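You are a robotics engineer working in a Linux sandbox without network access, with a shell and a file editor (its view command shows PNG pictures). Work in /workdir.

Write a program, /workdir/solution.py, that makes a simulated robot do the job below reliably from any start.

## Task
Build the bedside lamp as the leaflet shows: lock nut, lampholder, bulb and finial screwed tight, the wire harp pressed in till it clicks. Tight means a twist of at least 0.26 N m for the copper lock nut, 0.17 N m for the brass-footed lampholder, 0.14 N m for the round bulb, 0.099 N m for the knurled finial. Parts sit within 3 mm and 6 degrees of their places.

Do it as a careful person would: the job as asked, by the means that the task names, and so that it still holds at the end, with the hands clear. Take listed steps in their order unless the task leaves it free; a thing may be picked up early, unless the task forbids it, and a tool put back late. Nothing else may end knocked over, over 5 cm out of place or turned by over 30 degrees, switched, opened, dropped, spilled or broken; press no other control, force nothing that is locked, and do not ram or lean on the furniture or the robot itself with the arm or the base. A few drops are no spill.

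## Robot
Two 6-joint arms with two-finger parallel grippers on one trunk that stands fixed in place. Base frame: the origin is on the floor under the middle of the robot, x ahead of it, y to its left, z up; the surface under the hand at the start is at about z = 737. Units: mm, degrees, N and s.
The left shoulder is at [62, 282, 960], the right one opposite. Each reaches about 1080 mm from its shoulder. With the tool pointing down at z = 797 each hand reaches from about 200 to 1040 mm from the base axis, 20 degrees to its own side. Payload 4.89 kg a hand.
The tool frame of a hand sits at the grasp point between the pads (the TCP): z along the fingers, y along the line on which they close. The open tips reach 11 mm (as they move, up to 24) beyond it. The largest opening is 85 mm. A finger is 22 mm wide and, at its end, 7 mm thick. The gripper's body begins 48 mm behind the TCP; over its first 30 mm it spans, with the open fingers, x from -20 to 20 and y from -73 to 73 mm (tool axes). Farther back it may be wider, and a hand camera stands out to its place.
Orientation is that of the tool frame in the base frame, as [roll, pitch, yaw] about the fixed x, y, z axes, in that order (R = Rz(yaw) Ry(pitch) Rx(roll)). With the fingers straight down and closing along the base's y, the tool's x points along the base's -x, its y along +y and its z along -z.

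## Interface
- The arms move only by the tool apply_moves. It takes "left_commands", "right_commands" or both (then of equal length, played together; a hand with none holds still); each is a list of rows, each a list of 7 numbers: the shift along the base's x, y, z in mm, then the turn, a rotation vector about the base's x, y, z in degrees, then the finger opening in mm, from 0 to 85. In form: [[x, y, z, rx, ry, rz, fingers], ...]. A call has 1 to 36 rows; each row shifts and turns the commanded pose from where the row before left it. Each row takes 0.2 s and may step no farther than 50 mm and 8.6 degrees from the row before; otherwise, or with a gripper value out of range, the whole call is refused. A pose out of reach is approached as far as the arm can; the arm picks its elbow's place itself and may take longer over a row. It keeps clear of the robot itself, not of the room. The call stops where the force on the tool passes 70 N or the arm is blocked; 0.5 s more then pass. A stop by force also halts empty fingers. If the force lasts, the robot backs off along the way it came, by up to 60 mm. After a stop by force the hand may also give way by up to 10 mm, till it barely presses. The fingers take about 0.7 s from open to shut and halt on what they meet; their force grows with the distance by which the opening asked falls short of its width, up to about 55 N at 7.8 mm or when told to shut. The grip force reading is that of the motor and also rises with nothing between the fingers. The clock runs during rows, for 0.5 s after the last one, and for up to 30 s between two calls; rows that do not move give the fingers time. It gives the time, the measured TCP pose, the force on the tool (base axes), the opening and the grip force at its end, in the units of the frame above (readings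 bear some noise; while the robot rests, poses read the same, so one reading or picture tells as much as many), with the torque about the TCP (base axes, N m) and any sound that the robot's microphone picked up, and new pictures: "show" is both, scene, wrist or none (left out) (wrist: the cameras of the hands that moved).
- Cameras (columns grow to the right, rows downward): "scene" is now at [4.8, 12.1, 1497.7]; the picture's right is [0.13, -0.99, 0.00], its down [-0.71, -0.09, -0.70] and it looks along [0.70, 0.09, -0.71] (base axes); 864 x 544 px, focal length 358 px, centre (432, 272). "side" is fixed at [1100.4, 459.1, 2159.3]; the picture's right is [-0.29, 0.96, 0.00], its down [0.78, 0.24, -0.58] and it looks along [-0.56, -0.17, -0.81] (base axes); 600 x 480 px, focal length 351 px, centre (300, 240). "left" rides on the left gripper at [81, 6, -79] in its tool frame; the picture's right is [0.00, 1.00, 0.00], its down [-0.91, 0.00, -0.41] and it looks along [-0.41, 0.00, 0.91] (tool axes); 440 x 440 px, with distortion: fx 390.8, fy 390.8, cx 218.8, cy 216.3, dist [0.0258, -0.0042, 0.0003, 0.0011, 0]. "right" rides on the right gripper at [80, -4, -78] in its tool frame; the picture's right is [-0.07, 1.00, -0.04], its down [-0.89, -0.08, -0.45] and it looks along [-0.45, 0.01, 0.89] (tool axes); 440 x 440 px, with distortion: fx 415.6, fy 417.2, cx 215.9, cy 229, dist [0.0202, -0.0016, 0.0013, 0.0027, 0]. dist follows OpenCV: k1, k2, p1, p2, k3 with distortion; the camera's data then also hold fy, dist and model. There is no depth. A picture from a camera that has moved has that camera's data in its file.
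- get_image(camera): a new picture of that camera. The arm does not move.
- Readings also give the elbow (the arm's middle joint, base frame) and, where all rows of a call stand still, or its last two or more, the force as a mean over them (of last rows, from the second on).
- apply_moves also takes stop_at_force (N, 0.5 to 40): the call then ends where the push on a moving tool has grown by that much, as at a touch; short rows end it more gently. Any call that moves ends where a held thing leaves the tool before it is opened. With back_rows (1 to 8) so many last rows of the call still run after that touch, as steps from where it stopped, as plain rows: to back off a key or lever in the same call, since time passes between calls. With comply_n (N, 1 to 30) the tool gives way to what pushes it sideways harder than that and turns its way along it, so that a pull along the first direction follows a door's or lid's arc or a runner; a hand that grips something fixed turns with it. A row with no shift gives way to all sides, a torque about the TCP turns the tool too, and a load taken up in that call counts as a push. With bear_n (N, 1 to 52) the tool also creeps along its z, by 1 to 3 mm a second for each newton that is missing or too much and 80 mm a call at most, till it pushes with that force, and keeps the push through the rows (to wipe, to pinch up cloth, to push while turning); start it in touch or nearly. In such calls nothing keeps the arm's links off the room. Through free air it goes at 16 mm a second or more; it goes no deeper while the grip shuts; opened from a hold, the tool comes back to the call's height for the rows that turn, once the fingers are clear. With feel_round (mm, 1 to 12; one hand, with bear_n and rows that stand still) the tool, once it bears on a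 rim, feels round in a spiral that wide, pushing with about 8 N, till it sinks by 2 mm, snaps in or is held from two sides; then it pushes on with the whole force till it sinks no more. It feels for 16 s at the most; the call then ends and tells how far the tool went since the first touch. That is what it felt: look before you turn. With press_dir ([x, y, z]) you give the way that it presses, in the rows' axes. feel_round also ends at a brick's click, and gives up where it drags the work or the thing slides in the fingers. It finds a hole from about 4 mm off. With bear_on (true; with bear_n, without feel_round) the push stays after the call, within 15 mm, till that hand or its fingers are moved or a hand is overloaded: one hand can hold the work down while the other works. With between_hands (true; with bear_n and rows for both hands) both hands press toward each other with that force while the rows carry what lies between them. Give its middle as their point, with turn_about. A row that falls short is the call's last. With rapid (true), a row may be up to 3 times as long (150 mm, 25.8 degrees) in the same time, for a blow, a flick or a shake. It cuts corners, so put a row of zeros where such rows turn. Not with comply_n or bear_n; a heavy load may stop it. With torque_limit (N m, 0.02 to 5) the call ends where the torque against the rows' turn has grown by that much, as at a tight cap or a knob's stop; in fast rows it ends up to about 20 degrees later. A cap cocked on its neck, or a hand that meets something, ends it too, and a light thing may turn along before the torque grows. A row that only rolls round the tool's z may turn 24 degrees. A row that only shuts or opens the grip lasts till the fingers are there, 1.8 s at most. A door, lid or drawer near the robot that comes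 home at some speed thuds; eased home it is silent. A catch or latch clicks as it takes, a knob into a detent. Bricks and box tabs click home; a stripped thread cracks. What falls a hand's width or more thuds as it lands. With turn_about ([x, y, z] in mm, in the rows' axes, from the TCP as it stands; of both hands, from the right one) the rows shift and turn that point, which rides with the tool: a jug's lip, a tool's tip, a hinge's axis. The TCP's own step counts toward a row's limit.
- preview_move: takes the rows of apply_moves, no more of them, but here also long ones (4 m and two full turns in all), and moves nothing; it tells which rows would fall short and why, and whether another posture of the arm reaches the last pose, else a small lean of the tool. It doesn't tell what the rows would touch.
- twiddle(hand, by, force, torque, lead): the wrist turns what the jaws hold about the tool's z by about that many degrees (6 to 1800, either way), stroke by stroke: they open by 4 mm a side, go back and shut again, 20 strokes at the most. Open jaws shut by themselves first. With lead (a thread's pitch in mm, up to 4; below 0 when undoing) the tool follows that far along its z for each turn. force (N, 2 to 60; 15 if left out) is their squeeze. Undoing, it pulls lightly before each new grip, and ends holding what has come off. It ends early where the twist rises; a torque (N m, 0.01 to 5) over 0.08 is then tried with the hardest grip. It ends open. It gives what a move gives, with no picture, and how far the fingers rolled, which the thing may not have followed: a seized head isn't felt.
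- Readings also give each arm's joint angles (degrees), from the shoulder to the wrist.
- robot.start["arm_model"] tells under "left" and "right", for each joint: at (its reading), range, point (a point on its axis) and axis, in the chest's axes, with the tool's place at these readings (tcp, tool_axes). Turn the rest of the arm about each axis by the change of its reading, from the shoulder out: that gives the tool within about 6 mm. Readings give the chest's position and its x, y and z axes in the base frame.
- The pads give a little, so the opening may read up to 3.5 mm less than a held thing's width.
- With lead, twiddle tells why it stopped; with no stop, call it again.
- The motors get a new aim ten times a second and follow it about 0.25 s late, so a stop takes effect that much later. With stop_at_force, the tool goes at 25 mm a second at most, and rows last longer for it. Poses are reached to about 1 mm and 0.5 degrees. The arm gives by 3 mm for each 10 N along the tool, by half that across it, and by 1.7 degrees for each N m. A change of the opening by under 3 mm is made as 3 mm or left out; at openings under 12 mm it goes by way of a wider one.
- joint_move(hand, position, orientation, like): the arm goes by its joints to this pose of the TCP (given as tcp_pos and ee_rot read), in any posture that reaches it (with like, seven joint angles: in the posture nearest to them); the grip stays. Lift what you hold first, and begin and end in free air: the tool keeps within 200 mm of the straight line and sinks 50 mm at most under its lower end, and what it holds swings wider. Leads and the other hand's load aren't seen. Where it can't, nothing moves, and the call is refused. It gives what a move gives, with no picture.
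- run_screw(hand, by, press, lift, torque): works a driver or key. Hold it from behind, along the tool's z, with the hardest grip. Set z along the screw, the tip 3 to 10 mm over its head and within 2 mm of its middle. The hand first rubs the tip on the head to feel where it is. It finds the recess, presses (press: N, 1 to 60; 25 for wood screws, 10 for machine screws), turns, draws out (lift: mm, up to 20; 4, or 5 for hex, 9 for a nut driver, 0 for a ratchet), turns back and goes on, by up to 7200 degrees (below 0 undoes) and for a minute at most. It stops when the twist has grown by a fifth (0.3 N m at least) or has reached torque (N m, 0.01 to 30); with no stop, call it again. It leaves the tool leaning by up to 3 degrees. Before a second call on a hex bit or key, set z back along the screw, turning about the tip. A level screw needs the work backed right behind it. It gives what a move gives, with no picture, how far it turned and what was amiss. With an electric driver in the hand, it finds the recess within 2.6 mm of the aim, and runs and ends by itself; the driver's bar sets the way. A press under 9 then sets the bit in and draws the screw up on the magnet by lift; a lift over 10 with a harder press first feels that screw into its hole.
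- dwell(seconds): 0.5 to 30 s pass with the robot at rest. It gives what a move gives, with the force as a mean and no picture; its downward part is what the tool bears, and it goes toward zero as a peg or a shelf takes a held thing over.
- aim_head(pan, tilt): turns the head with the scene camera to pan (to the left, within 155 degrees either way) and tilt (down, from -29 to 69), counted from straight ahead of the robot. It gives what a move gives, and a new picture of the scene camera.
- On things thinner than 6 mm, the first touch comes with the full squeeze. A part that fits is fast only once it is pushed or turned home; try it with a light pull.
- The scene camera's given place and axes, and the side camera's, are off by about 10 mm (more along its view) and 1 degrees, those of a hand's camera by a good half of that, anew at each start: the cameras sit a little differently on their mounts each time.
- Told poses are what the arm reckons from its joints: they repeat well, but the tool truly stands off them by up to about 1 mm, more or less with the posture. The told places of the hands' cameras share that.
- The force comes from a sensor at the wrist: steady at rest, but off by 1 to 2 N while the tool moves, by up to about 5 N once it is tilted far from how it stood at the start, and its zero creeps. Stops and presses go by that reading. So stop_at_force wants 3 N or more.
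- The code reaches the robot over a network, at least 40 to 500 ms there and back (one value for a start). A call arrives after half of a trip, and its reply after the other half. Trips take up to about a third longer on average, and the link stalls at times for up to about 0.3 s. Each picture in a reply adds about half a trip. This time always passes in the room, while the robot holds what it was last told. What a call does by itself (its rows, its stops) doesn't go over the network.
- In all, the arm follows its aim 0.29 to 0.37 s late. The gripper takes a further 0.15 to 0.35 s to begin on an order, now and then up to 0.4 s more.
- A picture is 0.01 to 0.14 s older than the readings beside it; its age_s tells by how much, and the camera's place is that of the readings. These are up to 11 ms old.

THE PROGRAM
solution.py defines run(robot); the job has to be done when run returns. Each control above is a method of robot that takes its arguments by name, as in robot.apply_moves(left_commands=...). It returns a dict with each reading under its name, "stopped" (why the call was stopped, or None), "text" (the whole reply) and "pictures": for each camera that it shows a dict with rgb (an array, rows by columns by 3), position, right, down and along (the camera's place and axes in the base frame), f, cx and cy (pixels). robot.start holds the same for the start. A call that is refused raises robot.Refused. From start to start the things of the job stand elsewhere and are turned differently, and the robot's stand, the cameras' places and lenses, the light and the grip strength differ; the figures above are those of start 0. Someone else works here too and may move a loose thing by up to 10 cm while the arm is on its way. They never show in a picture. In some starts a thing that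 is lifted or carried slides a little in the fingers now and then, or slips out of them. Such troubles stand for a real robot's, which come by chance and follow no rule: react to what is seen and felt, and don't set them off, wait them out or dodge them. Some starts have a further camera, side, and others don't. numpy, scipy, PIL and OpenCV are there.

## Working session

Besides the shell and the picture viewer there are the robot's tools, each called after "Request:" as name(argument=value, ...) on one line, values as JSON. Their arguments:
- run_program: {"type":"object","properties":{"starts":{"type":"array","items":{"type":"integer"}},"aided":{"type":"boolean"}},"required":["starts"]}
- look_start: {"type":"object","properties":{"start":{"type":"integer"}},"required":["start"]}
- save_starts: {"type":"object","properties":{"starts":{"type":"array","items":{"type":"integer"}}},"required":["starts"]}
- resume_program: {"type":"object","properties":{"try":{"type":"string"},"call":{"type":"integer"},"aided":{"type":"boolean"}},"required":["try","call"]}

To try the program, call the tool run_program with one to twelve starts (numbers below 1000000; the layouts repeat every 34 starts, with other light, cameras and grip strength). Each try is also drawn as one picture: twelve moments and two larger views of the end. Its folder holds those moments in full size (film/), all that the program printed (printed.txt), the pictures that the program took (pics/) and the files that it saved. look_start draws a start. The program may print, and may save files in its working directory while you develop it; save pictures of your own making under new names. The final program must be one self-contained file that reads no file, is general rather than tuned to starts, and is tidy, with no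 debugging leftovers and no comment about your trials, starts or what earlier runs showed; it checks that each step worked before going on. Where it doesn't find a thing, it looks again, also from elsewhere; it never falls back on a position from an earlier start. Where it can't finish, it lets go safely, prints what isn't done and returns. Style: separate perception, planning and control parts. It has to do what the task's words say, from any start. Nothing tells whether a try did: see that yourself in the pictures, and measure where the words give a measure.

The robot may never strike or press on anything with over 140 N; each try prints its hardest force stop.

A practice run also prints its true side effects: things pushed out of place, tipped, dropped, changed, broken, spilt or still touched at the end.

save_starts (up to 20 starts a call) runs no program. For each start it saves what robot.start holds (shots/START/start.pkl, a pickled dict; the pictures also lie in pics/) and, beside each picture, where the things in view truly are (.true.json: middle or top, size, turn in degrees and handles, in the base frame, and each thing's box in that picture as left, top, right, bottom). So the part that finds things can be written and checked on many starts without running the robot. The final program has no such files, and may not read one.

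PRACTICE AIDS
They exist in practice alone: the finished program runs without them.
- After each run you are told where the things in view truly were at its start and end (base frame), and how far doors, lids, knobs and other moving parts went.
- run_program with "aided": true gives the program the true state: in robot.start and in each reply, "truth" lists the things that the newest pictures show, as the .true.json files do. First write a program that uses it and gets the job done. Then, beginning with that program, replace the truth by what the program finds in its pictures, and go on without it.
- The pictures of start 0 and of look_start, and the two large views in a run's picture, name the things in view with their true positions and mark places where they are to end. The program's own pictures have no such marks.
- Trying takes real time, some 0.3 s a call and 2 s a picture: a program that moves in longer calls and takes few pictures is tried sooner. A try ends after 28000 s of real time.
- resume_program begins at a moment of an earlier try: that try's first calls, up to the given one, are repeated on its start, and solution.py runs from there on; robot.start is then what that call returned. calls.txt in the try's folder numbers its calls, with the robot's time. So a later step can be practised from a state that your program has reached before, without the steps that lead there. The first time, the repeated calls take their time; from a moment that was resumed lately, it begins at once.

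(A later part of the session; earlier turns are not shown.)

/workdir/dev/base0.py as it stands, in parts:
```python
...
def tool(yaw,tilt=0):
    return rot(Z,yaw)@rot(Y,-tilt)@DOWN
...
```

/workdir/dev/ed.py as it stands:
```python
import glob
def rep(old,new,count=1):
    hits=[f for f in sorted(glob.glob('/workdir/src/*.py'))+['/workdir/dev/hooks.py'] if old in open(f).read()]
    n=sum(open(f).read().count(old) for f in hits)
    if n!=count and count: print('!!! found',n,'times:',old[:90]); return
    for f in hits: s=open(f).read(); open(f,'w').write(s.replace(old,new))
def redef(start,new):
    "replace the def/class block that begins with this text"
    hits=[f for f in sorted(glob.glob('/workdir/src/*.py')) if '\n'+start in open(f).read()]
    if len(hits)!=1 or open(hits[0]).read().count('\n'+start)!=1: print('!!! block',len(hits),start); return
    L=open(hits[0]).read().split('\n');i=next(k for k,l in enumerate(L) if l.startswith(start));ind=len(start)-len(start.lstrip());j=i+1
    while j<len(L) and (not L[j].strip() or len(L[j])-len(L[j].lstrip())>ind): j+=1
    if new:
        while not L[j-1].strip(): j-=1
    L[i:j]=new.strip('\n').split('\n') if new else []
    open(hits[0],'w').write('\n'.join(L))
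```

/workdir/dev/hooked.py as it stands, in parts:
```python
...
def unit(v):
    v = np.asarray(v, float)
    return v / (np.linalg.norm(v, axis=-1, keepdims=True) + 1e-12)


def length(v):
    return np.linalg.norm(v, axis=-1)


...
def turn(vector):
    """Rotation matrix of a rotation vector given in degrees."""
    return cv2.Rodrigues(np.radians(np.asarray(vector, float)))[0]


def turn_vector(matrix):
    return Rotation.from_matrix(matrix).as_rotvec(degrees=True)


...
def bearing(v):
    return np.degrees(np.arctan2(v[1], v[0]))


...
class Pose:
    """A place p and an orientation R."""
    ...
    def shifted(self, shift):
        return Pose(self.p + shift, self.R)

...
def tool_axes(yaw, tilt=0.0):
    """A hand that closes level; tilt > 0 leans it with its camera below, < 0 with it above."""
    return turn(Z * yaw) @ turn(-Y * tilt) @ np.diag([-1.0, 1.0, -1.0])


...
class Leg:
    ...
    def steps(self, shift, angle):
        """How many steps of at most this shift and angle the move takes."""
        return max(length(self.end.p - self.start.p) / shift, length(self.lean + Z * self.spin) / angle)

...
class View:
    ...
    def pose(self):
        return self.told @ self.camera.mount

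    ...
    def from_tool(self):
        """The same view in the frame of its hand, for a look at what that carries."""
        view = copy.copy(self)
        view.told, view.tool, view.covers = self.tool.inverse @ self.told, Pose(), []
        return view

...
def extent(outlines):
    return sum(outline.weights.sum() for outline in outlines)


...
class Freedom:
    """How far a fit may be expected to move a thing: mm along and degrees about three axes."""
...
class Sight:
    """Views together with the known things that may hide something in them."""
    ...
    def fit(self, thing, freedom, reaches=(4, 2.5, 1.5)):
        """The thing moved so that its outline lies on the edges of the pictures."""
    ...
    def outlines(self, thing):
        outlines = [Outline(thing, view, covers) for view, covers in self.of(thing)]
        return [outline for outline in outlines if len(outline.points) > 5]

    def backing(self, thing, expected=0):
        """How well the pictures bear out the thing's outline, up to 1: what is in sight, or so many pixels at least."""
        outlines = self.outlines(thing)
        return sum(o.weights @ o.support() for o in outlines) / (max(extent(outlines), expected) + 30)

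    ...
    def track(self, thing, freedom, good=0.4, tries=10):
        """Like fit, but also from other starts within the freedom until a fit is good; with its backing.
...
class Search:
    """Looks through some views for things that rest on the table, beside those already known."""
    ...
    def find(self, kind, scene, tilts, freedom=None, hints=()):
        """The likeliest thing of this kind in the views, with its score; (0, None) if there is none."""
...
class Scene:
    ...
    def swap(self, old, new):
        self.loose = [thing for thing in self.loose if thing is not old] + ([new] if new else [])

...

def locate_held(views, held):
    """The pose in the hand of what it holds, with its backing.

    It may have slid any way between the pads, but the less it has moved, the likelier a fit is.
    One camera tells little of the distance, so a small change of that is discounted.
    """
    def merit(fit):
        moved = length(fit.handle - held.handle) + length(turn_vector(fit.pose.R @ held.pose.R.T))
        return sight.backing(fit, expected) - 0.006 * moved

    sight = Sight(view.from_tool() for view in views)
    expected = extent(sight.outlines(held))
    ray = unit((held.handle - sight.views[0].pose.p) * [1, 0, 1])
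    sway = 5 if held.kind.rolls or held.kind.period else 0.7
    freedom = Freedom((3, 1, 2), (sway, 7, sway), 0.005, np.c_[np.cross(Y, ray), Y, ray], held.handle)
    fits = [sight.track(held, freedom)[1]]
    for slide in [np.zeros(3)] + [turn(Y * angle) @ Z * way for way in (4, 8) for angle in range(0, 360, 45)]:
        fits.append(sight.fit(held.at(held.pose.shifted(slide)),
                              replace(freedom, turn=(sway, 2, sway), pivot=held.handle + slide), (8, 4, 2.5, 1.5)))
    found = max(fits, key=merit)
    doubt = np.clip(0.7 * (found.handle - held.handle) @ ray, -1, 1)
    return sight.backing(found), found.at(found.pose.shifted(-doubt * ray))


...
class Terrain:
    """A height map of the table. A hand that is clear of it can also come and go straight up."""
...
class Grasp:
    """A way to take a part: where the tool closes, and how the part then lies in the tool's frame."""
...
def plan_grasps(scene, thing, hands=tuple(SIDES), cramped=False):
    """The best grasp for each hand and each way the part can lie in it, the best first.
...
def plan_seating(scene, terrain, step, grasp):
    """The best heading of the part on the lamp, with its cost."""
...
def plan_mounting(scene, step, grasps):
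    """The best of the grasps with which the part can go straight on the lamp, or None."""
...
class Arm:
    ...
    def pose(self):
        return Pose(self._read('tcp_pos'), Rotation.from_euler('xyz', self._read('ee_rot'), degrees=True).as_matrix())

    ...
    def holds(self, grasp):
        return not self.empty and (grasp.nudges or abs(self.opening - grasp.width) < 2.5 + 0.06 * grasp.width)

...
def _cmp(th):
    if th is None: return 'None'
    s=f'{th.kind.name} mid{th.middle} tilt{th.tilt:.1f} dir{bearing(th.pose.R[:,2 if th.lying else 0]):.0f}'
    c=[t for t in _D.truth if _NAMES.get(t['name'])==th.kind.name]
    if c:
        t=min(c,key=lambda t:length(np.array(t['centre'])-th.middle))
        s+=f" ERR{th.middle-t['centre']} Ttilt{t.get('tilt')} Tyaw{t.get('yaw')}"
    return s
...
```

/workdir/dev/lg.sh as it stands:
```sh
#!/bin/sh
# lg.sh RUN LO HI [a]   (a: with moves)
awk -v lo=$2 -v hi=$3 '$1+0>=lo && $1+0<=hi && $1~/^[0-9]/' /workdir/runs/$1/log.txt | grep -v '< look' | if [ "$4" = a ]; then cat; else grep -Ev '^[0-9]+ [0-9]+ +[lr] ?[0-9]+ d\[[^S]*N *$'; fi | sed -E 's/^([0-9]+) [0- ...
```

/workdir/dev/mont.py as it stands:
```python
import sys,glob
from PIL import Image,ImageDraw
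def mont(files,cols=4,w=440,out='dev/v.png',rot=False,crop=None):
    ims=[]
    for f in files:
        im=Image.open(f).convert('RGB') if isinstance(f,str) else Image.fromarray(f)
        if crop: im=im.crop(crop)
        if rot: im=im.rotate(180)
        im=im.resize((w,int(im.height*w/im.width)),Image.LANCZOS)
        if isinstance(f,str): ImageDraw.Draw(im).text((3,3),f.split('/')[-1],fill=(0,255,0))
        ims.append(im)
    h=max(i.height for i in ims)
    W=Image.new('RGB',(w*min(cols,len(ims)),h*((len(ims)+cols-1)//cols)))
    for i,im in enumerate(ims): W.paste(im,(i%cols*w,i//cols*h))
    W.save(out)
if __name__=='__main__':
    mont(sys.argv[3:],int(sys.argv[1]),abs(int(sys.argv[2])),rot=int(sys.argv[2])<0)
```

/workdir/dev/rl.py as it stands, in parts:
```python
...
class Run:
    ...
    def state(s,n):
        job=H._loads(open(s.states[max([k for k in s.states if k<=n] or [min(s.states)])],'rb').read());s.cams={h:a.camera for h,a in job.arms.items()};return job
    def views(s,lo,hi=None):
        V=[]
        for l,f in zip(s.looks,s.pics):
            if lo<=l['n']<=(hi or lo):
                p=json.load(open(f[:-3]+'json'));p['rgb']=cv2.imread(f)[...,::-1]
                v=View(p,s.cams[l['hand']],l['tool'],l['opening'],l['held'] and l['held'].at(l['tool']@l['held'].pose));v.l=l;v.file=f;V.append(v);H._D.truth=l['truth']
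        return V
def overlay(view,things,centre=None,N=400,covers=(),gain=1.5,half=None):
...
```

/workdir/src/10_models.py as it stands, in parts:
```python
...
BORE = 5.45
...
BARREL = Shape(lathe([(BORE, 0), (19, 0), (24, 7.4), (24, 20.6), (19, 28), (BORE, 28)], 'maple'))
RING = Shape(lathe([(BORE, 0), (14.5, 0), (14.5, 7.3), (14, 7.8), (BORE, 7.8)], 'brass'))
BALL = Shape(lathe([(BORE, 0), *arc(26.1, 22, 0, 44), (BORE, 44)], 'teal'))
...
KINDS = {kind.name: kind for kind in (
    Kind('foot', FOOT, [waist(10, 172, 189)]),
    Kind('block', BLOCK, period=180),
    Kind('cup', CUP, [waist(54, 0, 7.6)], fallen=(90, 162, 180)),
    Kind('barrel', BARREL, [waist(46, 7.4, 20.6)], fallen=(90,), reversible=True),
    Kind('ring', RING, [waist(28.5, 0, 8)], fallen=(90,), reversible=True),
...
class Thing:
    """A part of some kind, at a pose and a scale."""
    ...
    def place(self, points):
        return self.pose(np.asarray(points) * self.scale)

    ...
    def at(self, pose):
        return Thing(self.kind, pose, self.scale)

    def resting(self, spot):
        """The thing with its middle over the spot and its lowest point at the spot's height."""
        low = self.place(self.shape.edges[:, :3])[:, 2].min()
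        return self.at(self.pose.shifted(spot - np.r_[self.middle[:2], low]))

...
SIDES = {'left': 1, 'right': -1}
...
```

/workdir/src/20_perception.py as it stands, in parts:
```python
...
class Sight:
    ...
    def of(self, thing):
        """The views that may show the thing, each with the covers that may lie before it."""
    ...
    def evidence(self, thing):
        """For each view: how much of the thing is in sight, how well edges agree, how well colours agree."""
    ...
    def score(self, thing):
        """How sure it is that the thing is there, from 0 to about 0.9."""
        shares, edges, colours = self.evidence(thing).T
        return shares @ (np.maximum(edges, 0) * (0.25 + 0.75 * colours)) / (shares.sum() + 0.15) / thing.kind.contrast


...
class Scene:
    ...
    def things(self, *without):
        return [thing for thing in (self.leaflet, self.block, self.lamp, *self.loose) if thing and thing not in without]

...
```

```bash
cd /workdir; cat > dev/e1.py <<'E'
from ed import *
rep("(14.5, 0), (14.5, 7.3), (14, 7.8), (BORE, 7.8)]","(14.4, 0), (14.4, 7.2), (13.7, 8), (BORE, 8)]")
redef("def locate_held(", '''def locate_held(views, held):
    """The pose in the hand of what it holds, with its backing.

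    It may have slid outward between the pads, but the less it has moved, the likelier a fit is.
    One camera tells little of the distance, so a small change of that is discounted.
    """
    def merit(fit):
        slide, swivel = fit.handle - held.handle, turn_vector(fit.pose.R @ held.pose.R.T)
        return sight.backing(fit, expected) - 0.006 * (length(slide) + length(swivel) + 4 * max(-slide @ ray - 1, 0))

    sight = Sight(view.from_tool() for view in views)
    expected = extent(sight.outlines(held))
    ray = unit((held.handle - sight.views[0].pose.p) * [1, 0, 1])
    sway = 5 if held.kind.rolls or held.kind.period else 0.7
    freedom = Freedom((3, 1, 2), (sway, 7, sway), 0.005, np.c_[np.cross(Y, ray), Y, ray], held.handle)
    fits = [sight.track(held, freedom)[1]]
    for way, angle in [(0, 0), *itertools.product((4, 8), range(-90, 91, 30))]:
        start = held.at(held.pose.shifted(turn(Y * angle) @ ray * way))
        fits.append(sight.fit(start, replace(freedom, turn=(sway, 2, sway), pivot=start.handle), (8, 4, 2.5, 1.5)))
    found = max(fits, key=merit)
    doubt = np.clip(0.7 * (found.handle - held.handle) @ ray, -1.5, 1)
    return sight.backing(found), found.at(found.pose.shifted(-doubt * ray))
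''')
E
dev/py dev/e1.py; time dev/py dev/hb.py b
```

```text
cup         n23 xy med 0.9 p90 2.0 max 2.5 | backing min 0.68 p10 0.72 med 0.77 hue min 0.36 dt 0.4
barrel      n22 xy med 0.7 p90 1.5 max 3.8 | backing min 0.62 p10 0.72 med 0.79 hue min 0.42 dt 0.3
ring        n44 xy med 1.0 p90 1.7 max 2.7 | backing min 0.56 p10 0.62 med 0.73 hue min 0.34 dt 0.3
ball        n22 xy med 0.9 p90 1.5 max 1.6 | backing min 0.65 p10 0.68 med 0.75 hue min 0.49 dt 0.4
cone        n21 xy med 1.0 p90 1.7 max 2.6 | backing min 0.58 p10 0.64 med 0.78 hue min 0.44 dt 0.3
sleeve      n21 xy med 0.7 p90 1.2 max 1.9 | backing min 0.15 p10 0.38 med 0.45 hue min 0.25 dt 0.3
saddle      n21 xy med 0.7 p90 1.2 max 1.8 | backing min 0.40 p10 0.42 med 0.51 hue min 0.41 dt 0.5
nut         n21 xy med 0.7 p90 1.4 max 1.5 | backing min 0.41 p10 0.50 med 0.55 hue min 0.17 dt 0.3
lampholder  n21 xy med 0.7 p90 0.9 max 1.5 | backing min 0.45 p10 0.49 med 0.57 hue min 0.14 dt 0.4
bulb        n24 xy med 0.7 p90 8.2 max 12.2 | backing min 0.32 p10 0.43 med 0.54 hue min 0.07 dt 0.4
harp        n26 xy med 0.7 p90 1.1 max 2.3 | backing min 0.54 p10 0.68 med 0.74 hue min 0.57 dt 0.5
shade       n16 xy med 1.4 p90 2.1 max 2.4 | backing min 0.52 p10 0.55 med 0.64 hue min 0.48 dt 1.2
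finial      n17 xy med 0.7 p90 1.1 max 1.4 | backing min 0.26 p10 0.36 med 0.39 hue min 0.22 dt 0.4
023_start53 190 barrel 0.83 hue 0.50 [-3.5 -1.6  1.9  2.9  0. ] prior [0.1 0.1 0.2]
023_start55 864 bulb 0.79 hue 0.93 [ 1.   1.2 -0.1  0.2  5. ] prior [1.  0.5 0.6]
025_start48 172 ring 0.80 hue 0.80 [ 2.7 -0.3 -0.2  1.   0. ] prior [0.3 0.3 1.5]
025_start49 506 bulb 0.47 hue 0.72 [  8.2   9.  -17.    2.1 110. ] prior [  7.8   8.9 -16.8]
025_start50 460 bulb 0.55 hue 0.81 [-0.3  1.4 -1.3  0.1  5. ] prior [-0.1  1.4 -1.4]
025_start52 853 finial 0.39 hue 0.38 [-0.2 -0.2  1.1  3.   0. ] prior [ 0.9 -0.6  1.1]
025_start54 292 nut 0.41 hue 0.70 [0.7 1.2 0.2 4.8 1. ] prior [0.3 0.6 0.3]
025_start54 555 bulb 0.32 hue 0.27 [ 5.5 -9.6 -7.7  9.3 73. ] prior [  4.1 -10.9  -6.8]
025_start54 559 bulb 0.42 hue 0.75 [ -3.  -10.6  -8.5   0.4  71. ] prior [ -3.3 -10.6  -8.3]
026_start56 670 finial 0.40 hue 0.31 [-0.4  0.6  1.   2.7  0. ] prior [0.  0.3 1. ]
026_start58 230 cone 0.76 hue 0.69 [-0.5  2.6  0.4  0.3  0. ] prior [0.3 2.2 1.3]
026_start58 289 nut 0.60 hue 0.55 [-1.1 -0.2 -0.2  3.1  0. ] prior [-1.  -0.4  0.3]
026_start58 816 finial 0.36 hue 0.28 [-0.7  0.3  0.9  3.   0. ] prior [-0.9 -0.1  1.1]
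real	1m15.017s
user	2m22.367s
sys	0m0.374s
```

```bash
cd /workdir; sed -i 's/ + 4 \* max(-slide @ ray - 1, 0))/ + 8 * max(-slide @ ray - 1, 0))/' src/20_perception.py; W=175 dev/lg.sh 026_start59 704 1400 | grep -v "track\|locate_lamp\|> sweep\|> confirm\|> take\|> set_down\|saddle" | cut -c1-160 | head -60; sed -n '/^def agreement/,/^def find_leaflet/p' src/20_perception.py | sed '/^def roll_evidence/,/^class Search/{/^class Search/!d}'
```

```text
704 r28 d[161.4 -247.4 -236 0.2 3.5 63.6] g0.0 -> [839.4 -10.8 1127.7] F[0.8 -0.1 -1.3] Tz0.07 w0.0 55.3N STOP:row 10 (right held thing left the tool; the c hea
704 !!SNAG in put_back stopped in row 10 (right hand): the held thing left the tool; the commanded pose is now the measured one
704 > put_back 
746 < sight_resting shade mid[883.5 329.4 783.8] tilt0.0 dir101 ERR[-0.5 -1.6 0.8] Ttilt0 Tyaw100.0
746 < sight_resting finial mid[860 -219.8 746.9] tilt99.5 dir27 ERR[1 0.2 0.9] Ttilt100 Tyaw118.0
746 > check_lamp 
753 < find_on_lamp None
753 > build =========== harp
761 < find harp 0.07 harp mid[815.5 -179.9 745.4] tilt85.9 dir3 ERR[-58.5 -141.9 1.4] Ttilt86 Tyaw-160.0
761 < find harp 0.07 harp mid[815.5 -179.9 745.4] tilt85.9 dir3 ERR[-58.5 -141.9 1.4] Ttilt86 Tyaw-160.0
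800 < find harp 0.09 harp mid[943.9 -196.3 745.4] tilt85.6 dir-95 ERR[69.9 -158.3 1.4] Ttilt86 Tyaw-160.0 (15.9s)
800 < find harp 0.09 harp mid[943.9 -196.3 745.4] tilt85.6 dir-95 ERR[69.9 -158.3 1.4] Ttilt86 Tyaw-160.0 (15.8s)
805 < find harp 0.04 harp mid[630.7 -211.8 745.5] tilt85.4 dir177 ERR[-243.3 -173.8 1.5] Ttilt86 Tyaw-160.0
805 < find harp 0.04 harp mid[630.7 -211.8 745.5] tilt85.4 dir177 ERR[-243.3 -173.8 1.5] Ttilt86 Tyaw-160.0
809 < find harp 0.03 harp mid[957.7 -294.4 745.5] tilt85.9 dir95 ERR[83.7 -256.4 1.5] Ttilt86 Tyaw-160.0
809 < find harp 0.03 harp mid[957.7 -294.4 745.5] tilt85.9 dir95 ERR[83.7 -256.4 1.5] Ttilt86 Tyaw-160.0
813 < find harp 0.00 None
813 < find harp 0.00 None
817 < find harp 0.03 harp mid[617.1 -165.3 745.4] tilt85.8 dir-90 ERR[-256.9 -127.3 1.4] Ttilt86 Tyaw-160.0
817 < find harp 0.03 harp mid[617.1 -165.3 745.4] tilt85.8 dir-90 ERR[-256.9 -127.3 1.4] Ttilt86 Tyaw-160.0
821 < find harp 0.06 harp mid[943.1 -167 745.5] tilt86.0 dir-96 ERR[69.1 -129 1.5] Ttilt86 Tyaw-160.0
821 < find harp 0.06 harp mid[943.1 -167 745.5] tilt86.0 dir-96 ERR[69.1 -129 1.5] Ttilt86 Tyaw-160.0
825 < find harp 0.00 None
825 < find harp 0.00 None
830 < find harp 0.00 None
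830 < find harp 0.00 None
834 < find harp 0.04 harp mid[939.1 111.3 745.5] tilt85.8 dir97 ERR[65.1 149.3 1.5] Ttilt86 Tyaw-160.0
834 < find harp 0.04 harp mid[939.1 111.3 745.5] tilt85.8 dir97 ERR[65.1 149.3 1.5] Ttilt86 Tyaw-160.0
838 < find harp 0.00 None
838 < find harp 0.00 None
842 < find harp 0.02 harp mid[641.7 286.6 745.3] tilt85.2 dir91 ERR[-232.3 324.6 1.3] Ttilt86 Tyaw-160.0
842 < find harp 0.02 harp mid[641.7 286.6 745.3] tilt85.2 dir91 ERR[-232.3 324.6 1.3] Ttilt86 Tyaw-160.0
846 < find harp 0.03 harp mid[776.4 249.3 802] tilt0.0 dir21 ERR[-97.6 287.3 58] Ttilt86 Tyaw-160.0
846 < find harp 0.03 harp mid[776.4 249.3 802] tilt0.0 dir21 ERR[-97.6 287.3 58] Ttilt86 Tyaw-160.0
850 < find harp 0.00 None
850 < find harp 0.00 None
854 < find harp 0.06 harp mid[629.2 406.8 745.5] tilt85.6 dir179 ERR[-244.8 444.8 1.5] Ttilt86 Tyaw-160.0
854 < find harp 0.06 harp mid[629.2 406.8 745.5] tilt85.6 dir179 ERR[-244.8 444.8 1.5] Ttilt86 Tyaw-160.0
858 < find harp 0.07 harp mid[876 474.7 745.4] tilt86.4 dir180 ERR[2 512.7 1.4] Ttilt86 Tyaw-160.0
858 < find harp 0.07 harp mid[876 474.7 745.4] tilt86.4 dir180 ERR[2 512.7 1.4] Ttilt86 Tyaw-160.0
862 < find harp 0.00 None
862 < find harp 0.00 None
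862 !!SNAG in build the harp is not to be seen
862 > build =========== harp
900 < find harp 0.08 harp mid[944.1 -196.3 745.4] tilt85.6 dir-95 ERR[70.1 -158.3 1.4] Ttilt86 Tyaw-160.0 (14.5s)
900 < find harp 0.08 harp mid[944.1 -196.3 745.4] tilt85.6 dir-95 ERR[70.1 -158.3 1.4] Ttilt86 Tyaw-160.0 (14.4s)
905 < find harp 0.04 harp mid[649.8 -207.3 745.4] tilt85.9 dir176 ERR[-224.2 -169.3 1.4] Ttilt86 Tyaw-160.0
905 < find harp 0.04 harp mid[649.8 -207.3 745.4] tilt85.9 dir176 ERR[-224.2 -169.3 1.4] Ttilt86 Tyaw-160.0
909 < find harp 0.02 harp mid[934 -208.2 745.4] tilt86.0 dir-48 ERR[60 -170.2 1.4] Ttilt86 Tyaw-160.0
909 < find harp 0.02 harp mid[934 -208.2 745.4] tilt86.0 dir-48 ERR[60 -170.2 1.4] Ttilt86 Tyaw-160.0
913 < find harp 0.00 None
913 < find harp 0.00 None
917 < find harp 0.07 harp mid[619.4 -174 745.4] tilt85.4 dir-92 ERR[-254.6 -136 1.4] Ttilt86 Tyaw-160.0
917 < find harp 0.07 harp mid[619.4 -174 745.4] tilt85.4 dir-92 ERR[-254.6 -136 1.4] Ttilt86 Tyaw-160.0
921 < find harp 0.07 harp mid[943.7 -167 745.4] tilt85.9 dir-95 ERR[69.7 -129 1.4] Ttilt86 Tyaw-160.0
921 < find harp 0.07 harp mid[943.7 -167 745.4] tilt85.9 dir-95 ERR[69.7 -129 1.4] Ttilt86 Tyaw-160.0
925 < find harp 0.00 None
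925 < find harp 0.00 None
930 < find harp 0.00 None
930 < find harp 0.00 None
def agreement(seen, paints):
    """How well hues agree with materials, from 0 to 1. Gloss and shade change a tint's strength most."""
    wanted = np.array(list(MATERIALS.values()), 'f')[paints]
    off = seen - wanted
    strength = length(wanted[..., :2])
    paler = (off[..., :2] * wanted[..., :2]).sum(-1) / strength
    other = (off[..., :2] ** 2).sum(-1) - paler ** 2
    distance = paler ** 2 / (0.045 ** 2 + (0.3 * strength) ** 2) + other / (0.03 + 0.05 * strength) ** 2
    return np.exp(-(distance + (off[..., 2] / 0.45) ** 2) / 16)


def resting_axes(kind, tilts):
    """The orientations to try for a kind that rests at these tilts."""
    for tilt in tilts:
        period = (kind.period or 1) if tilt in (0, 180) else 360
        step = np.clip(450 / kind.shape.reach, 6, 30) * (2 if kind.rolls else 1)
        for yaw in np.arange(0, period, step):
            yield turn(Z * yaw) @ turn(X * tilt)


def evenly(weights, count):
    """Indices of so many samples, spread by their weights."""
    return np.searchsorted(np.cumsum(weights), (np.arange(count) + 0.5) / count * weights.sum())


class Scanner:
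    """Slides the look that a resting thing would have over one view, tile by tile, at half size."""

    TILE, PAD, DIRECTIONS = 44, 110, 12
    FULL = 127  # the value in its maps that stands for a perfect match

    def __init__(self, view):
        self.view = view
        su, sv = view.slopes
        tensor = np.dstack([(su * su - sv * sv).sum(2), (2 * su * sv).sum(2), (su * su + sv * sv).sum(2) + 1])
        tensor = cv2.GaussianBlur(tensor, (0, 0), 1.0)[::2, ::2]
        clear = view.clear[::2, ::2]
        angles = np.arange(self.DIRECTIONS) * 2 * np.pi / self.DIRECTIONS
        maps = [np.maximum((tensor[..., 0] * np.cos(a) + tensor[..., 1] * np.sin(a)) / tensor[..., 2], -0.6)
                for a in angles]
        maps += [agreement(view.tones[::2, ::2], paint) for paint in range(len(MATERIALS))]
        padded = np.zeros((len(maps), *np.add(clear.shape, 2 * self.PAD)), np.int8)
        self.maps = padded[:, self.PAD:-self.PAD, self.PAD:-self.PAD]
        self.maps[:] = np.round(np.array(maps, 'f') * clear * self.FULL)
        self.windows = np.lib.stride_tricks.sliding_window_view(padded, (self.TILE,) * 2, (1, 2))

    def blank(self, thing):
        """Leaves out what a known thing accounts for."""
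        pixels = self.view.project(thing.points)[0]
        u, v = (pixels[self.view.shows(pixels)] / 2).round().astype(int).T
        taken = np.zeros(self.maps.shape[1:], np.uint8)
        taken[v, u] = 1
        self.maps[:self.DIRECTIONS] *= cv2.erode(cv2.dilate(taken, np.ones((5, 5))), np.ones((3, 3))) == 0

    def tiles(self, kind):
        """Corners of the tiles that hold both edges and the kind's main colour."""
        paint = np.bincount(kind.shape.spots[:, 6].astype(int)).argmax()
        busy = cv2.dilate(cv2.blur(self.maps[:self.DIRECTIONS].max(0) / self.FULL, (7, 7)), np.ones((5, 5)))
        hope = cv2.blur(self.maps[self.DIRECTIONS + paint] / self.FULL, (5, 5)) * busy
        return [np.array([u, v]) for v in range(0, hope.shape[0], self.TILE) for u in range(0, hope.shape[1], self.TILE)
                if hope[v:v + self.TILE, u:u + self.TILE].max() > 0.17]

    def guesses(self, kind, scene, tilts):
        """The best match, with its merit, in each tile that shows a wanted part of the table."""
        found = []
        things = [Thing(kind, Pose(R=R), scene.scale).resting(Z * scene.table) for R in resting_axes(kind, tilts)]
        height = things[0].place(kind.shape.spots[:, :3])[:, 2].mean()
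        for corner in self.tiles(kind):
            spot = self.view.on_level(2 * corner + self.TILE, height)[0]
            if scene.may_hold_parts(spot, 70):
                matches = [self.match(thing.at(thing.pose.shifted(level(spot)))) for thing in things]
                found.append(max(matches, key=first))
        return [(merit, thing) for merit, thing in found if merit > 0.02 and scene.may_hold_parts(thing.middle)]

    def match(self, thing):
        view = self.view
        edges = facing_edges(thing, view)
        sight = unit(thing.pose.inverse(view.pose.p))
        edges = edges[evenly(length(edges[:, 3:6] - np.outer(edges[:, 3:6] @ sight, sight)), 64)]
        points, areas, paints = facing_skin(thing, view)
        chosen = evenly(areas, 20)
        ends = thing.place(np.vstack([edges[:, :3], edges[:, :3] + edges[:, 3:6]]))
        pixels = view.project(np.vstack([ends, points[chosen]]))[0]
        along = pixels[64:128] - pixels[:64]
        angles = np.arctan2(-along[:, 0], along[:, 1])
        layers = np.round(angles / np.pi * self.DIRECTIONS).astype(int) % self.DIRECTIONS
        lengthwise = np.cos(2 * angles - np.angle(np.exp(2j * angles).sum()))
        lengthwise = lengthwise > np.clip(0, *np.percentile(lengthwise, [15, 85]))
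        corners = np.round(pixels / 2).astype(int) - self.TILE // 2 + self.PAD
        u, v = np.clip(corners, 0, min(self.windows.shape[1:3]) - 1).T
        lines = self.windows[layers, v[:64], u[:64]]
        colours = self.windows[self.DIRECTIONS + paints[chosen], v[128:], u[128:]]
        merit = np.minimum(lines[lengthwise].mean(0), lines[~lengthwise].mean(0)) * colours.mean(0) / self.FULL ** 2
        slide = 2 * (np.array(np.unravel_index(merit.argmax(), merit.shape))[::-1] - self.TILE // 2)
        anchor = np.median(ends, axis=0)
        shift = view.on_level(view.project(anchor[None])[0] + slide, anchor[2])[0] - anchor
        return merit.max(), thing.at(thing.pose.shifted(shift))


def resting_freedom(thing):
    """The ways in which a thing that rests on the table can be placed."""
    tilt = (20 if thing.kind.rolls else 1.5) if thing.lying else 0
    return Freedom((6, 6, 4 if tilt > 5 else 0.5), (tilt, tilt, 15 if thing.lying or thing.kind.period else 0),
                   pivot=thing.handle if thing.kind.rolls else None)


class Search:
    """Looks through some views for things that rest on the table, beside those already known."""

    def __init__(self, views, known):
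        self.sight = Sight(views)
        self.scanners = [Scanner(view) for view in views if view.pose.axis[2] < -0.7]
        for thing in known:
            self.claim(thing)

    def claim(self, thing):
        self.sight.others.append(thing)
        for scanner in self.scanners:
            scanner.blank(thing)

    def find(self, kind, scene, tilts, freedom=None, hints=()):
        """The likeliest thing of this kind in the views, with its score; (0, None) if there is none."""
        guesses = [guess for scanner in self.scanners for guess in scanner.guesses(kind, scene, tilts)]
        taken = {*self.sight.others, *scene.loose, *(thing for thing in scene.mistaken if thing.kind is kind)}

        def free(thing):
            return not any(overlap(thing, other) for other in taken)

        guesses = [guess for guess in guesses if free(guess[1])]
        score, found = 0, None
        for rank, starts in enumerate([hints, *itertools.islice(gather(guesses, 20 if freedom else 7), 9)]):
            if rank > 3 and score > SURE:
                break
            for start in starts:
                thing = self.sight.fit(start, freedom or resting_freedom(start), (9, 5, 2.5, 1.5)[not freedom:])
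                score, found = max((score, found), (self.sight.score(thing), thing), key=first)
        if score > LIKELY and kind.rolls and any(tilts):
            found = best_roll(self.sight, found, scene.table)
        return score, found


def gather(guesses, within):
    """Groups of unlike guesses for one place, the place with the most votes first."""
    guesses = sorted(guesses, key=first, reverse=True)
    while guesses:
        votes = np.array([merit for merit, _ in guesses]) ** 2
        centres = np.array([thing.handle if thing.kind.rolls else thing.middle for _, thing in guesses])
        apart = cdist(centres, centres)
        gaps = apart[((apart < within) @ votes + votes).argmax()]
        starts = []
        for (_, thing), gap in zip(guesses, gaps):
            if gap < within and all(length(thing.pose.p - other.pose.p) > 2.5 or not np.allclose(thing.pose.R, other.pose.R)
                                    for other in starts):
                starts.append(thing)
        yield starts[:4]
        guesses = [guess for guess, gap in zip(guesses, gaps) if gap > within + 3]


def harp_in(block, sight):
    """The harp that stands in one end of the block, with its score."""
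    fits = []
    for yaw in (0, 180):
        pose = block.pose @ Pose(R=turn(Z * yaw)) @ Pose(np.array(HARP_IN_BLOCK) * block.scale)
        fits.append(sight.fit(Thing(KINDS['harp'], pose, block.scale), Freedom((2, 2, 1), (2, 2, 2), pivot=pose.p)))
    return max(((sight.score(thing), thing) for thing in fits), key=first)


def find_leaflet(spots, table):
```

```bash
cd /workdir; W=175 dev/lg.sh 026_start59 1000 1500 | grep -v "track\|locate_lamp\|> sweep\|> confirm\|> take\|> set_down\|saddle\|harp 0.0" | uniq | cut -c1-175 | head -42; ls runs/026_start59 | grep state1
```

```text
1054 < find harp 0.10 harp mid[621.9 397.1 745.5] tilt87.2 dir89 ERR[-252.1 435.1 1.5] Ttilt86 Tyaw-160.0
1062 !!SNAG in build the harp is not to be seen
1101 < sight_resting shade mid[883.5 329.4 783.7] tilt0.0 dir100 ERR[-0.5 -1.6 0.7] Ttilt0 Tyaw100.0
1101 < sight_resting finial mid[860 -219.7 746.9] tilt99.4 dir28 ERR[1 0.3 0.9] Ttilt100 Tyaw118.0
1101 > build =========== harp
1140 < find harp 0.17 harp mid[871.4 -34 745.3] tilt88.6 dir110 ERR[-2.6 4 1.3] Ttilt86 Tyaw-160.0 (15.7s)
1140 < find harp 0.17 harp mid[871.4 -34 745.3] tilt88.6 dir110 ERR[-2.6 4 1.3] Ttilt86 Tyaw-160.0 (15.4s)
1147 < find harp 0.28 harp mid[872.2 -33.8 745] tilt89.3 dir108 ERR[-1.8 4.2 1] Ttilt86 Tyaw-160.0
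1154 < plan_part right harp tool [851.9 27 765.7] ax[-1.6 4.7 -57.1] yaw-71.6 lean94 cost62 held[129.3 0 10.3] goal [687.3 -228.6 747.1] ax[-35.6 44.9 0.7] yaw-141.5
1158 < sight_resting harp mid[873.9 -35.4 745.5] tilt88.1 dir110 ERR[-0.1 2.6 1.5] Ttilt86 Tyaw-160.0
1164 < sight_load harp mid[647.7 -178.3 777.2] tilt88.1 dir128 ERR[-1.3 1.7 1.2] Ttilt87 Tyaw-142.0
1166 r15 d[0 0 -29 0 0 0] g0.0 stop4 -> [608.5 -127.3 764.1] F[0.3 -0.6 0.4] Tz0.03 w5.3 68.9N STOP:row 15 (right touch
1169 < sight_resting harp mid[648.5 -178.9 745.5] tilt88.1 dir129 ERR[-0.5 2.1 1.5] Ttilt86 Tyaw-142.0
1169 < plan_part left harp tool [608.1 -128.9 765.4] ax[-3.1 3.9 -57.1] yaw128.9 lean93 cost50 held[-129.5 0 10.7] goal [702.3 -211.6 744.8] ax[-49 29.6 1.9] yaw-121.0
1174 < sight_resting harp mid[646 -181.2 745.5] tilt88.2 dir127 ERR[-3 -0.2 1.5] Ttilt86 Tyaw-142.0
1180 < sight_load harp mid[647.2 -178.7 777.2] tilt88.3 dir149 ERR[-2.8 -0.7 1.2] Ttilt87 Tyaw-121.0
1182 l15 d[0 0 -29 0 0 0] g0.0 stop4 -> [592.6 -145.5 765.4] F[1.2 -1.6 0.9] Tz-0.01 w5.3 68.2N STOP:row 15 (left touch
1185 < sight_resting harp mid[647.4 -178.5 745.7] tilt88.3 dir149 ERR[-2.6 0.5 1.7] Ttilt86 Tyaw-121.0
1185 < plan_part left harp tool [592.3 -145.5 765.5] ax[-4.3 2.6 -57.1] yaw149.1 lean93 cost49 held[-129.5 -0 10.5] goal [702.4 -211.4 745.1] ax[-49.1 29.4 1.7] yaw-120.8
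1187 < sight_resting harp mid[646.7 -179.7 745.8] tilt88.2 dir148 ERR[-3.3 -0.7 1.8] Ttilt86 Tyaw-121.0
1193 < sight_load harp mid[644.7 -170.6 779.1] tilt94.7 dir156 ERR[-5.3 7.4 4.1] Ttilt87 Tyaw-120.0
1198 < sight_resting harp mid[651.4 -187.1 743.1] tilt89.5 dir144 ERR[-0.6 0.9 -0.9] Ttilt86 Tyaw-128.0
1198 < plan_part left harp tool [597.8 -148.8 764.5] ax[0 0 -57.3] yaw144.4 lean90 cost56 held[-129.8 -0 21.9] goal [699.6 -215.7 747.5] ax[-46.6 33.3 0.5] yaw-125.5
1200 < sight_resting harp mid[650.6 -190.2 743.2] tilt89.2 dir141 ERR[-1.4 -2.2 -0.8] Ttilt86 Tyaw-128.0
1202 l15 d[0 0 -44.6 0 0 0] g16.3 stop4 -> [600 -148.5 768.5] F[0.9 -0.5 -0.2] Tz-0.01 w16.4 2.3N STOP:row 14 (left touch
1203 !!SNAG in take the hand met something above the harp
1203 > build =========== harp
1212 < plan_part right harp tool [599.7 -148.4 764.9] ax[0 0 -57.3] yaw-39.5 lean89 cost58 held[129.8 0 22.6] goal [637.1 -241.6 746.9] ax[9.4 56.5 0.8] yaw170.6
1215 < sight_resting harp mid[649.7 -187.8 743.3] tilt87.6 dir143 ERR[-1.3 2.2 -0.7] Ttilt86 Tyaw-126.0
1221 < sight_load harp mid[647.5 -178.9 777.6] tilt89.1 dir80 ERR[0.5 3.1 -0.4] Ttilt88 Tyaw170.0
1223 r15 d[0 0 -29 0 0 0] g0.0 stop4 -> [659.7 -113 763.9] F[0.2 -0.3 0.8] Tz0.02 w5.3 66.8N STOP:row 15 (right touch
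1226 < sight_resting harp mid[647.9 -179.6 744.9] tilt87.6 dir80 ERR[1.9 2.4 0.9] Ttilt86 Tyaw171.0
1226 < plan_part right harp tool [658.9 -114.6 765.2] ax[0 0 -57.3] yaw-99.7 lean88 cost51 held[129.7 0 23.1] goal [587.8 -200.8 743.8] ax[53.7 19.9 2.4] yaw110.5
1228 < sight_resting harp mid[647.5 -179.9 744.9] tilt86.6 dir81 ERR[1.5 2.1 0.9] Ttilt86 Tyaw171.0
1234 < sight_load harp mid[647.9 -178.6 776.4] tilt87.8 dir20 ERR[1.9 0.4 1.4] Ttilt87 Tyaw110.0
1236 r15 d[0 0 -29 0 0 0] g0.0 stop4 -> [710.1 -156.2 765.6] F[1.5 -0.8 0.2] Tz0.04 w5.3 69.0N STOP:row 15 (right touch
1239 < sight_resting harp mid[648.7 -179.4 744] tilt87.0 dir22 ERR[2.7 -0.4 -0] Ttilt86 Tyaw111.0
1239 < plan_part right harp tool [709.5 -154.3 764.9] ax[0 0 -57.3] yaw-157.6 lean87 cost50 held[129.7 -0 24.2] goal [588.6 -202.9 745.7] ax[52.9 21.8 3] yaw112.7
1241 < sight_resting harp mid[648.6 -179.4 743.8] tilt87.1 dir22 ERR[2.6 -0.4 -0.2] Ttilt86 Tyaw111.0
1247 < sight_load harp mid[647.9 -175.8 777.8] tilt85.3 dir19 ERR[2.9 3.2 -1.2] Ttilt86 Tyaw111.0
1252 < sight_resting harp mid[646.7 -179.8 745.1] tilt87.3 dir25 ERR[1.7 2.2 1.1] Ttilt86 Tyaw116.0
1252 < plan_part right harp tool [706.2 -151.7 765.8] ax[0 0 -57.3] yaw-154.8 lean87 cost50 held[129.7 -0 23.7] goal [589.9 -205.8 746.1] ax[51.8 24.4 2.7] yaw115.6
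state1101_harp.pk
state1203_harp.pk
state1306_harp.pk
state1451_harp.pk
state1555_end.pk
```

```bash
cd /workdir; cat > dev/t1.py <<'E'
from rl import *
R=Run('026_start59');job=R.state(1101);sc=job.scene
h=Thing(KINDS['harp'],Pose(R=turn(Z*-160)@turn(X*86)),sc.scale).resting(np.r_[874,-38,sc.table])
print(h.middle,bearing(h.pose.axis),h.pose.p,h.handle,sc.table)
ims=[]
for lo,hi in((753,761),(1101,1140),(1141,1147),(1158,1158)):
    V=R.views(lo,hi);s=Sight(V,sc.things());f=s.fit(h,Freedom((3,3,0.5),(0.3,0.3,3)))
    print(lo,len(V),f.middle,f.tilt,'score',s.score(f),'backing',s.backing(f));print(s.evidence(f).T)
    for v,c in list(s.of(f))[:3 if lo<1141 else 1]: ims.append(overlay(v,[f],covers=c,N=400))
mont(ims[:8],4,400)
E
dev/py dev/t1.py; sed -n '/^class Outline/,/^def extent/p' src/20_perception.py; sed -n '/^def overlap/,/^class Scene/p' src/20_perception.py
```

```text
[874.   -38.   745.44] 110.00000000000001 [895.78 -97.83 740.99] [857.42   7.54 748.83] 739.2864533273323
753 4 [873.72 -36.92 745.34] 86.02519732275235 score 0.5138157815309884 backing 0.7530708923886912
[[0.69 1.   1.   0.66]
 [0.38 0.63 0.72 0.6 ]
 [0.8  0.9  0.84 0.87]]
1101 19 [873.48 -37.32 745.72] 86.1299663591757 score 0.4601458893759332 backing 0.6812227416201112
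[[0.75 0.67 0.7  0.23 0.75 0.82 0.74 0.64 0.68 0.19 0.72 0.81 0.93 0.67 0.72]
 [0.48 0.42 0.5  0.71 0.64 0.67 0.47 0.57 0.38 0.77 0.5  0.53 0.61 0.47 0.53]
 [0.82 0.83 0.84 0.86 0.85 0.85 0.81 0.85 0.84 0.82 0.83 0.85 0.81 0.84 0.82]]
1141 3 [873.39 -36.46 744.92] 86.06313912177333 score 0.5771119643853589 backing 0.7288212400973872
[[0.63 0.7  0.84]
 [0.64 0.69 0.68]
 [0.89 0.92 0.85]]
1158 1 [874.05 -36.32 745.54] 85.99804961132952 score 0.5443405001439068 backing 0.7862408662352596
[[0.54]
 [0.79]
 [0.84]]
class Outline:
    """The edges that a thing would show in a view."""

    def __init__(self, thing, view, covers=()):
        edges = facing_edges(thing, view)
        self.edges = edges[in_sight(thing, view, thing.place(edges[:, :3]), covers)[1]]
        self.view = view
        self.follow(thing)

    def follow(self, thing):
        self.points = thing.place(self.edges[:, :3])
        self.pixels, self.depth = self.view.project(self.points)
        along = self.view.project(thing.place(self.edges[:, :3] + self.edges[:, 3:6]))[0] - self.pixels
        self.weights = length(along)
        self.normals = unit(along)[:, ::-1] * [1, -1]

    def on_sphere(self, thing):
        """Which samples are the contour of a sphere, which stays as it is when the sphere turns."""
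        near = length(self.points - thing.handle) < thing.kind.holds[0].width / 2 + 2
        return near & (self.edges[:, 12] == 0) & bool(thing.kind.rolls)

    def slopes(self, offsets):
        """Squared slope of the picture across and along each edge, at offsets across it."""
        pixels = self.pixels[:, None] + self.normals[:, None] * offsets[:, None]
        su, sv = (sample(slope, pixels) for slope in self.view.slopes)
        nu, nv = self.normals.T[..., None, None]
        return ((su * nu + sv * nv) ** 2).sum(2), ((sv * nu - su * nv) ** 2).sum(2)

    def support(self):
        """For each edge sample, how clearly the picture shows an edge there (-1 to 1)."""
        across, along = self.slopes(np.zeros(1))
        return ((across - 2 * along) / (across + 2 * along + 1))[:, 0]

    def weakest_support(self):
        """The support in the direction in which it is least, so that one straight line in the picture earns none."""
        weights = self.weights * (COMPASS @ self.normals.T) ** 2 + 1e-9
        return (weights @ self.support() / weights.sum(1)).min()

    def gaps(self, reach):
        """Offsets in pixels to the most fitting edges of the picture, and how far to trust each."""
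        offsets = np.arange(-reach - 1, reach + 1.1, 0.5)
        across, along = self.slopes(offsets)
        strength = np.sqrt(across)
        left, middle, right = strength[:, :-2], strength[:, 1:-1], strength[:, 2:]
        clarity = np.maximum((across - 3 * along) / (across + 3 * along + 2), 0)[:, 1:-1]
        merit = clarity * ((middle >= left) & (middle > right)) * np.exp(-0.5 * (offsets[1:-1] / reach) ** 2)
        best = (np.arange(len(merit)), merit.argmax(1))
        bend = np.maximum(2 * middle[best] - left[best] - right[best], 1e-6)
        return offsets[1:-1][best[1]] + np.clip(0.25 * (right[best] - left[best]) / bend, -0.3, 0.3), merit[best]

    def pull(self):
        """Pixels that each sample moves across its edge for a millimetre along each base axis."""
        pose = self.view.pose
        slant = (self.normals * (self.pixels - self.view.centre)).sum(1)
        return np.c_[self.normals * self.view.focal, -slant] / self.depth[:, None] @ pose.R.T


def extent(outlines):
def overlap(a, b):
    """Whether the two things would stand in each other."""
    if length(a.middle - b.middle) > a.reach + b.reach:
        return False
    small, large = sorted((a, b), key=lambda thing: thing.reach)
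    depth = cv2.pointPolygonTest(large.footprint, tuple(small.middle[:2]), True)
    return depth > (14 if KINDS['bulb'] in (a.kind, b.kind) else -2)


class Scene:
```

View /workdir/dev/v.png

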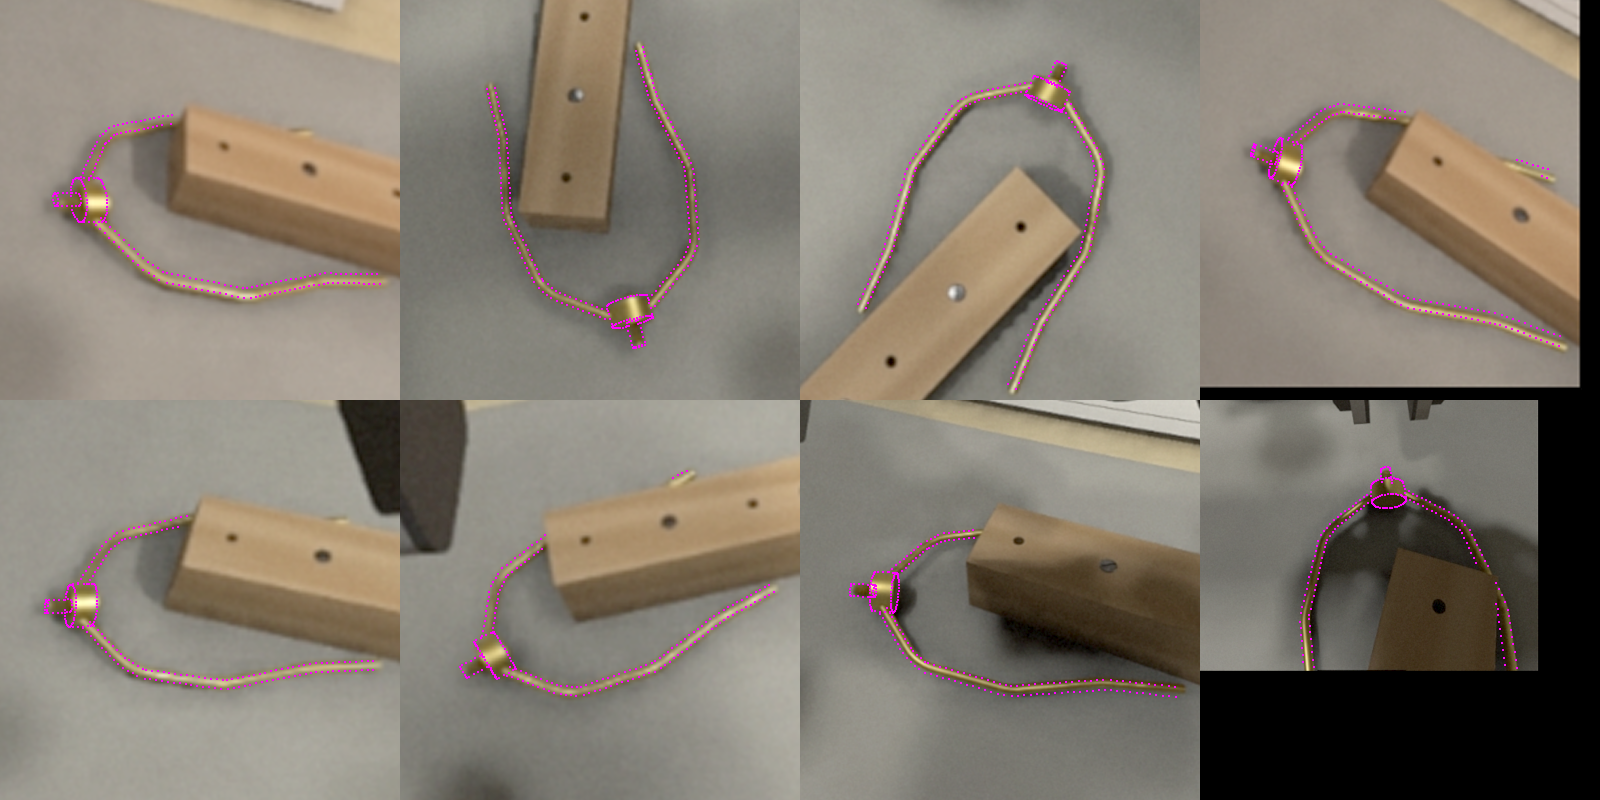

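```bash
cd /workdir; cat > dev/e1.py <<'E'
from ed import *
rep('''    small, large = sorted((a, b), key=lambda thing: thing.reach)
    depth = cv2.pointPolygonTest(large.footprint, tuple(small.middle[:2]), True)
''','''    small, large = sorted((a, b), key=lambda thing: thing.reach * (thing.kind.name != 'harp'))
    core = small.handle if small.kind.name == 'harp' else small.middle
    depth = cv2.pointPolygonTest(large.footprint, tuple(core[:2]), True)
''')
rep('"""Whether the two things would stand in each other."""','"""Whether the two things would stand in each other. The harp\'s bow may lie round anything."""')
rep("(20 if thing.kind.rolls else 1.5) if thing.lying","(20 if thing.kind.rolls else min(1.5, 35 / thing.reach)) if thing.lying")
E
dev/py dev/e1.py; cat > dev/t1.py <<'E'
from rl import *
R=Run('026_start59');job=R.state(1101);sc=job.scene;st=job.steps[0]
for lo,hi in((753,761),(1141,1147),(1203,1212)):
    t0=time.time();s,f=Search(R.views(lo,hi),sc.things()).find(KINDS['harp'],sc,(0,86));print(lo,s,H._cmp(f),time.time()-t0)
T=Terrain(sc);print(sc.lamp.pose.p,bearing(sc.lamp.pose.R[:,0]))
h=Thing(KINDS['harp'],Pose(),sc.scale)
for hand in SIDES:
    row=[]
    for lean in range(-110,111,10):
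        Rt=turn(X*lean)@tool_axes(90);tool=Pose(h.place(Z*130)-Rt[:,2]*17,Rt)
        g=Grasp(hand,h,h.kind.holds[1],tool,h.at(tool.inverse));row.append(f'{lean}:{plan_seating(sc,T,st,g)[0]:.0f}')
    print(hand,*row)
for spot in((648,-179),(700,330)):
  for d in range(0,360,45):
    t=Thing(KINDS['harp'],Pose(R=turn(Z*(d+90))@turn(X*86)),sc.scale).resting(np.r_[spot,sc.table]);s2=copy.copy(sc);s2.swap(None,t)
    t0=time.time();G=plan_grasps(s2,t);m=G and plan_mounting(s2,st,G)
    print(spot,d,[(hd[0],sorted({round(g.lean) for g in G if g.hand==hd})[::3],sum(g.hold.width>9 for g in G if g.hand==hd)) for hd in SIDES],m and (m.grasp.hand,round(m.grasp.lean),round(m.grasp.cost)),round(time.time()-t0))
E
dev/py dev/t1.py
```

```text
753 0.5142228433631585 harp mid[873.73 -36.92 745.35] tilt86.1 dir110 ERR[-0.27  1.08  1.35] Ttilt86 Tyaw-160.0 3.7430579662323
1141 0.5798631814294376 harp mid[873.38 -36.47 744.94] tilt86.1 dir110 ERR[-0.62  1.53  0.94] Ttilt86 Tyaw-160.0 3.7685208320617676
1203 0.051307149474320274 harp mid[624.54 -96.18 745.45] tilt86.0 dir-88 ERR[-26.46  93.82   1.45] Ttilt86 Tyaw-126.0 3.046159505844116
[737.58 118.97 737.86] 22.931442285625142
left -110:inf -100:inf -90:inf -80:inf -70:19 -60:21 -50:20 -40:9 -30:9 -20:9 -10:9 0:8 10:8 20:8 30:8 40:8 50:19 60:20 70:18 80:inf 90:inf 100:inf 110:inf
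right -110:inf -100:inf -90:inf -80:inf -70:26 -60:31 -50:inf -40:inf -30:inf -20:inf -10:inf 0:inf 10:inf 20:inf 30:inf 40:inf 50:inf 60:31 70:27 80:inf 90:inf 100:inf 110:inf
(648, -179) 0 [('l', [81, 96, 111], 0), ('r', [66, 81, 96, 111], 0)] ('right', 66, 59) 0
(648, -179) 45 [('l', [81, 96, 111], 0), ('r', [66, 81, 96, 111], 0)] ('right', 66, 60) 0
(648, -179) 90 [('l', [66, 81, 96, 111], 0), ('r', [66, 81, 96, 111], 0)] ('left', 66, 61) 0
(648, -179) 135 [('l', [66, 81, 96, 111], 0), ('r', [66, 81, 96, 111], 0)] ('left', 66, 59) 0
(648, -179) 180 [('l', [66, 81, 96, 111], 0), ('r', [66, 81, 96, 111], 0)] ('left', 66, 60) 0
(648, -179) 225 [('l', [66, 81, 96, 111], 0), ('r', [66, 81, 96, 111], 0)] ('left', 66, 61) 0
(648, -179) 270 [('l', [81, 96, 111], 0), ('r', [66, 81, 96, 111], 0)] ('right', 66, 61) 0
(648, -179) 315 [('l', [86, 101], 0), ('r', [66, 81, 96, 111], 0)] ('right', 66, 60) 0
(700, 330) 0 [('l', [76, 91, 106], 0), ('r', [], 0)] None 0
(700, 330) 45 [('l', [66, 81, 96, 111], 0), ('r', [], 0)] ('left', 71, 59) 0
(700, 330) 90 [('l', [76, 91, 106], 0), ('r', [], 0)] None 0
(700, 330) 135 [('l', [66, 81, 96, 111], 0), ('r', [], 0)] ('left', 71, 61) 0
(700, 330) 180 [('l', [66, 81, 96, 111], 0), ('r', [66], 0)] ('left', 66, 59) 0
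(700, 330) 225 [('l', [66, 81, 96, 111], 0), ('r', [66, 81], 0)] ('left', 66, 60) 0
(700, 330) 270 [('l', [71, 86, 101], 0), ('r', [71], 0)] ('left', 71, 60) 0
(700, 330) 315 [('l', [66, 81, 96, 111], 0), ('r', [], 0)] ('left', 66, 62) 0
```

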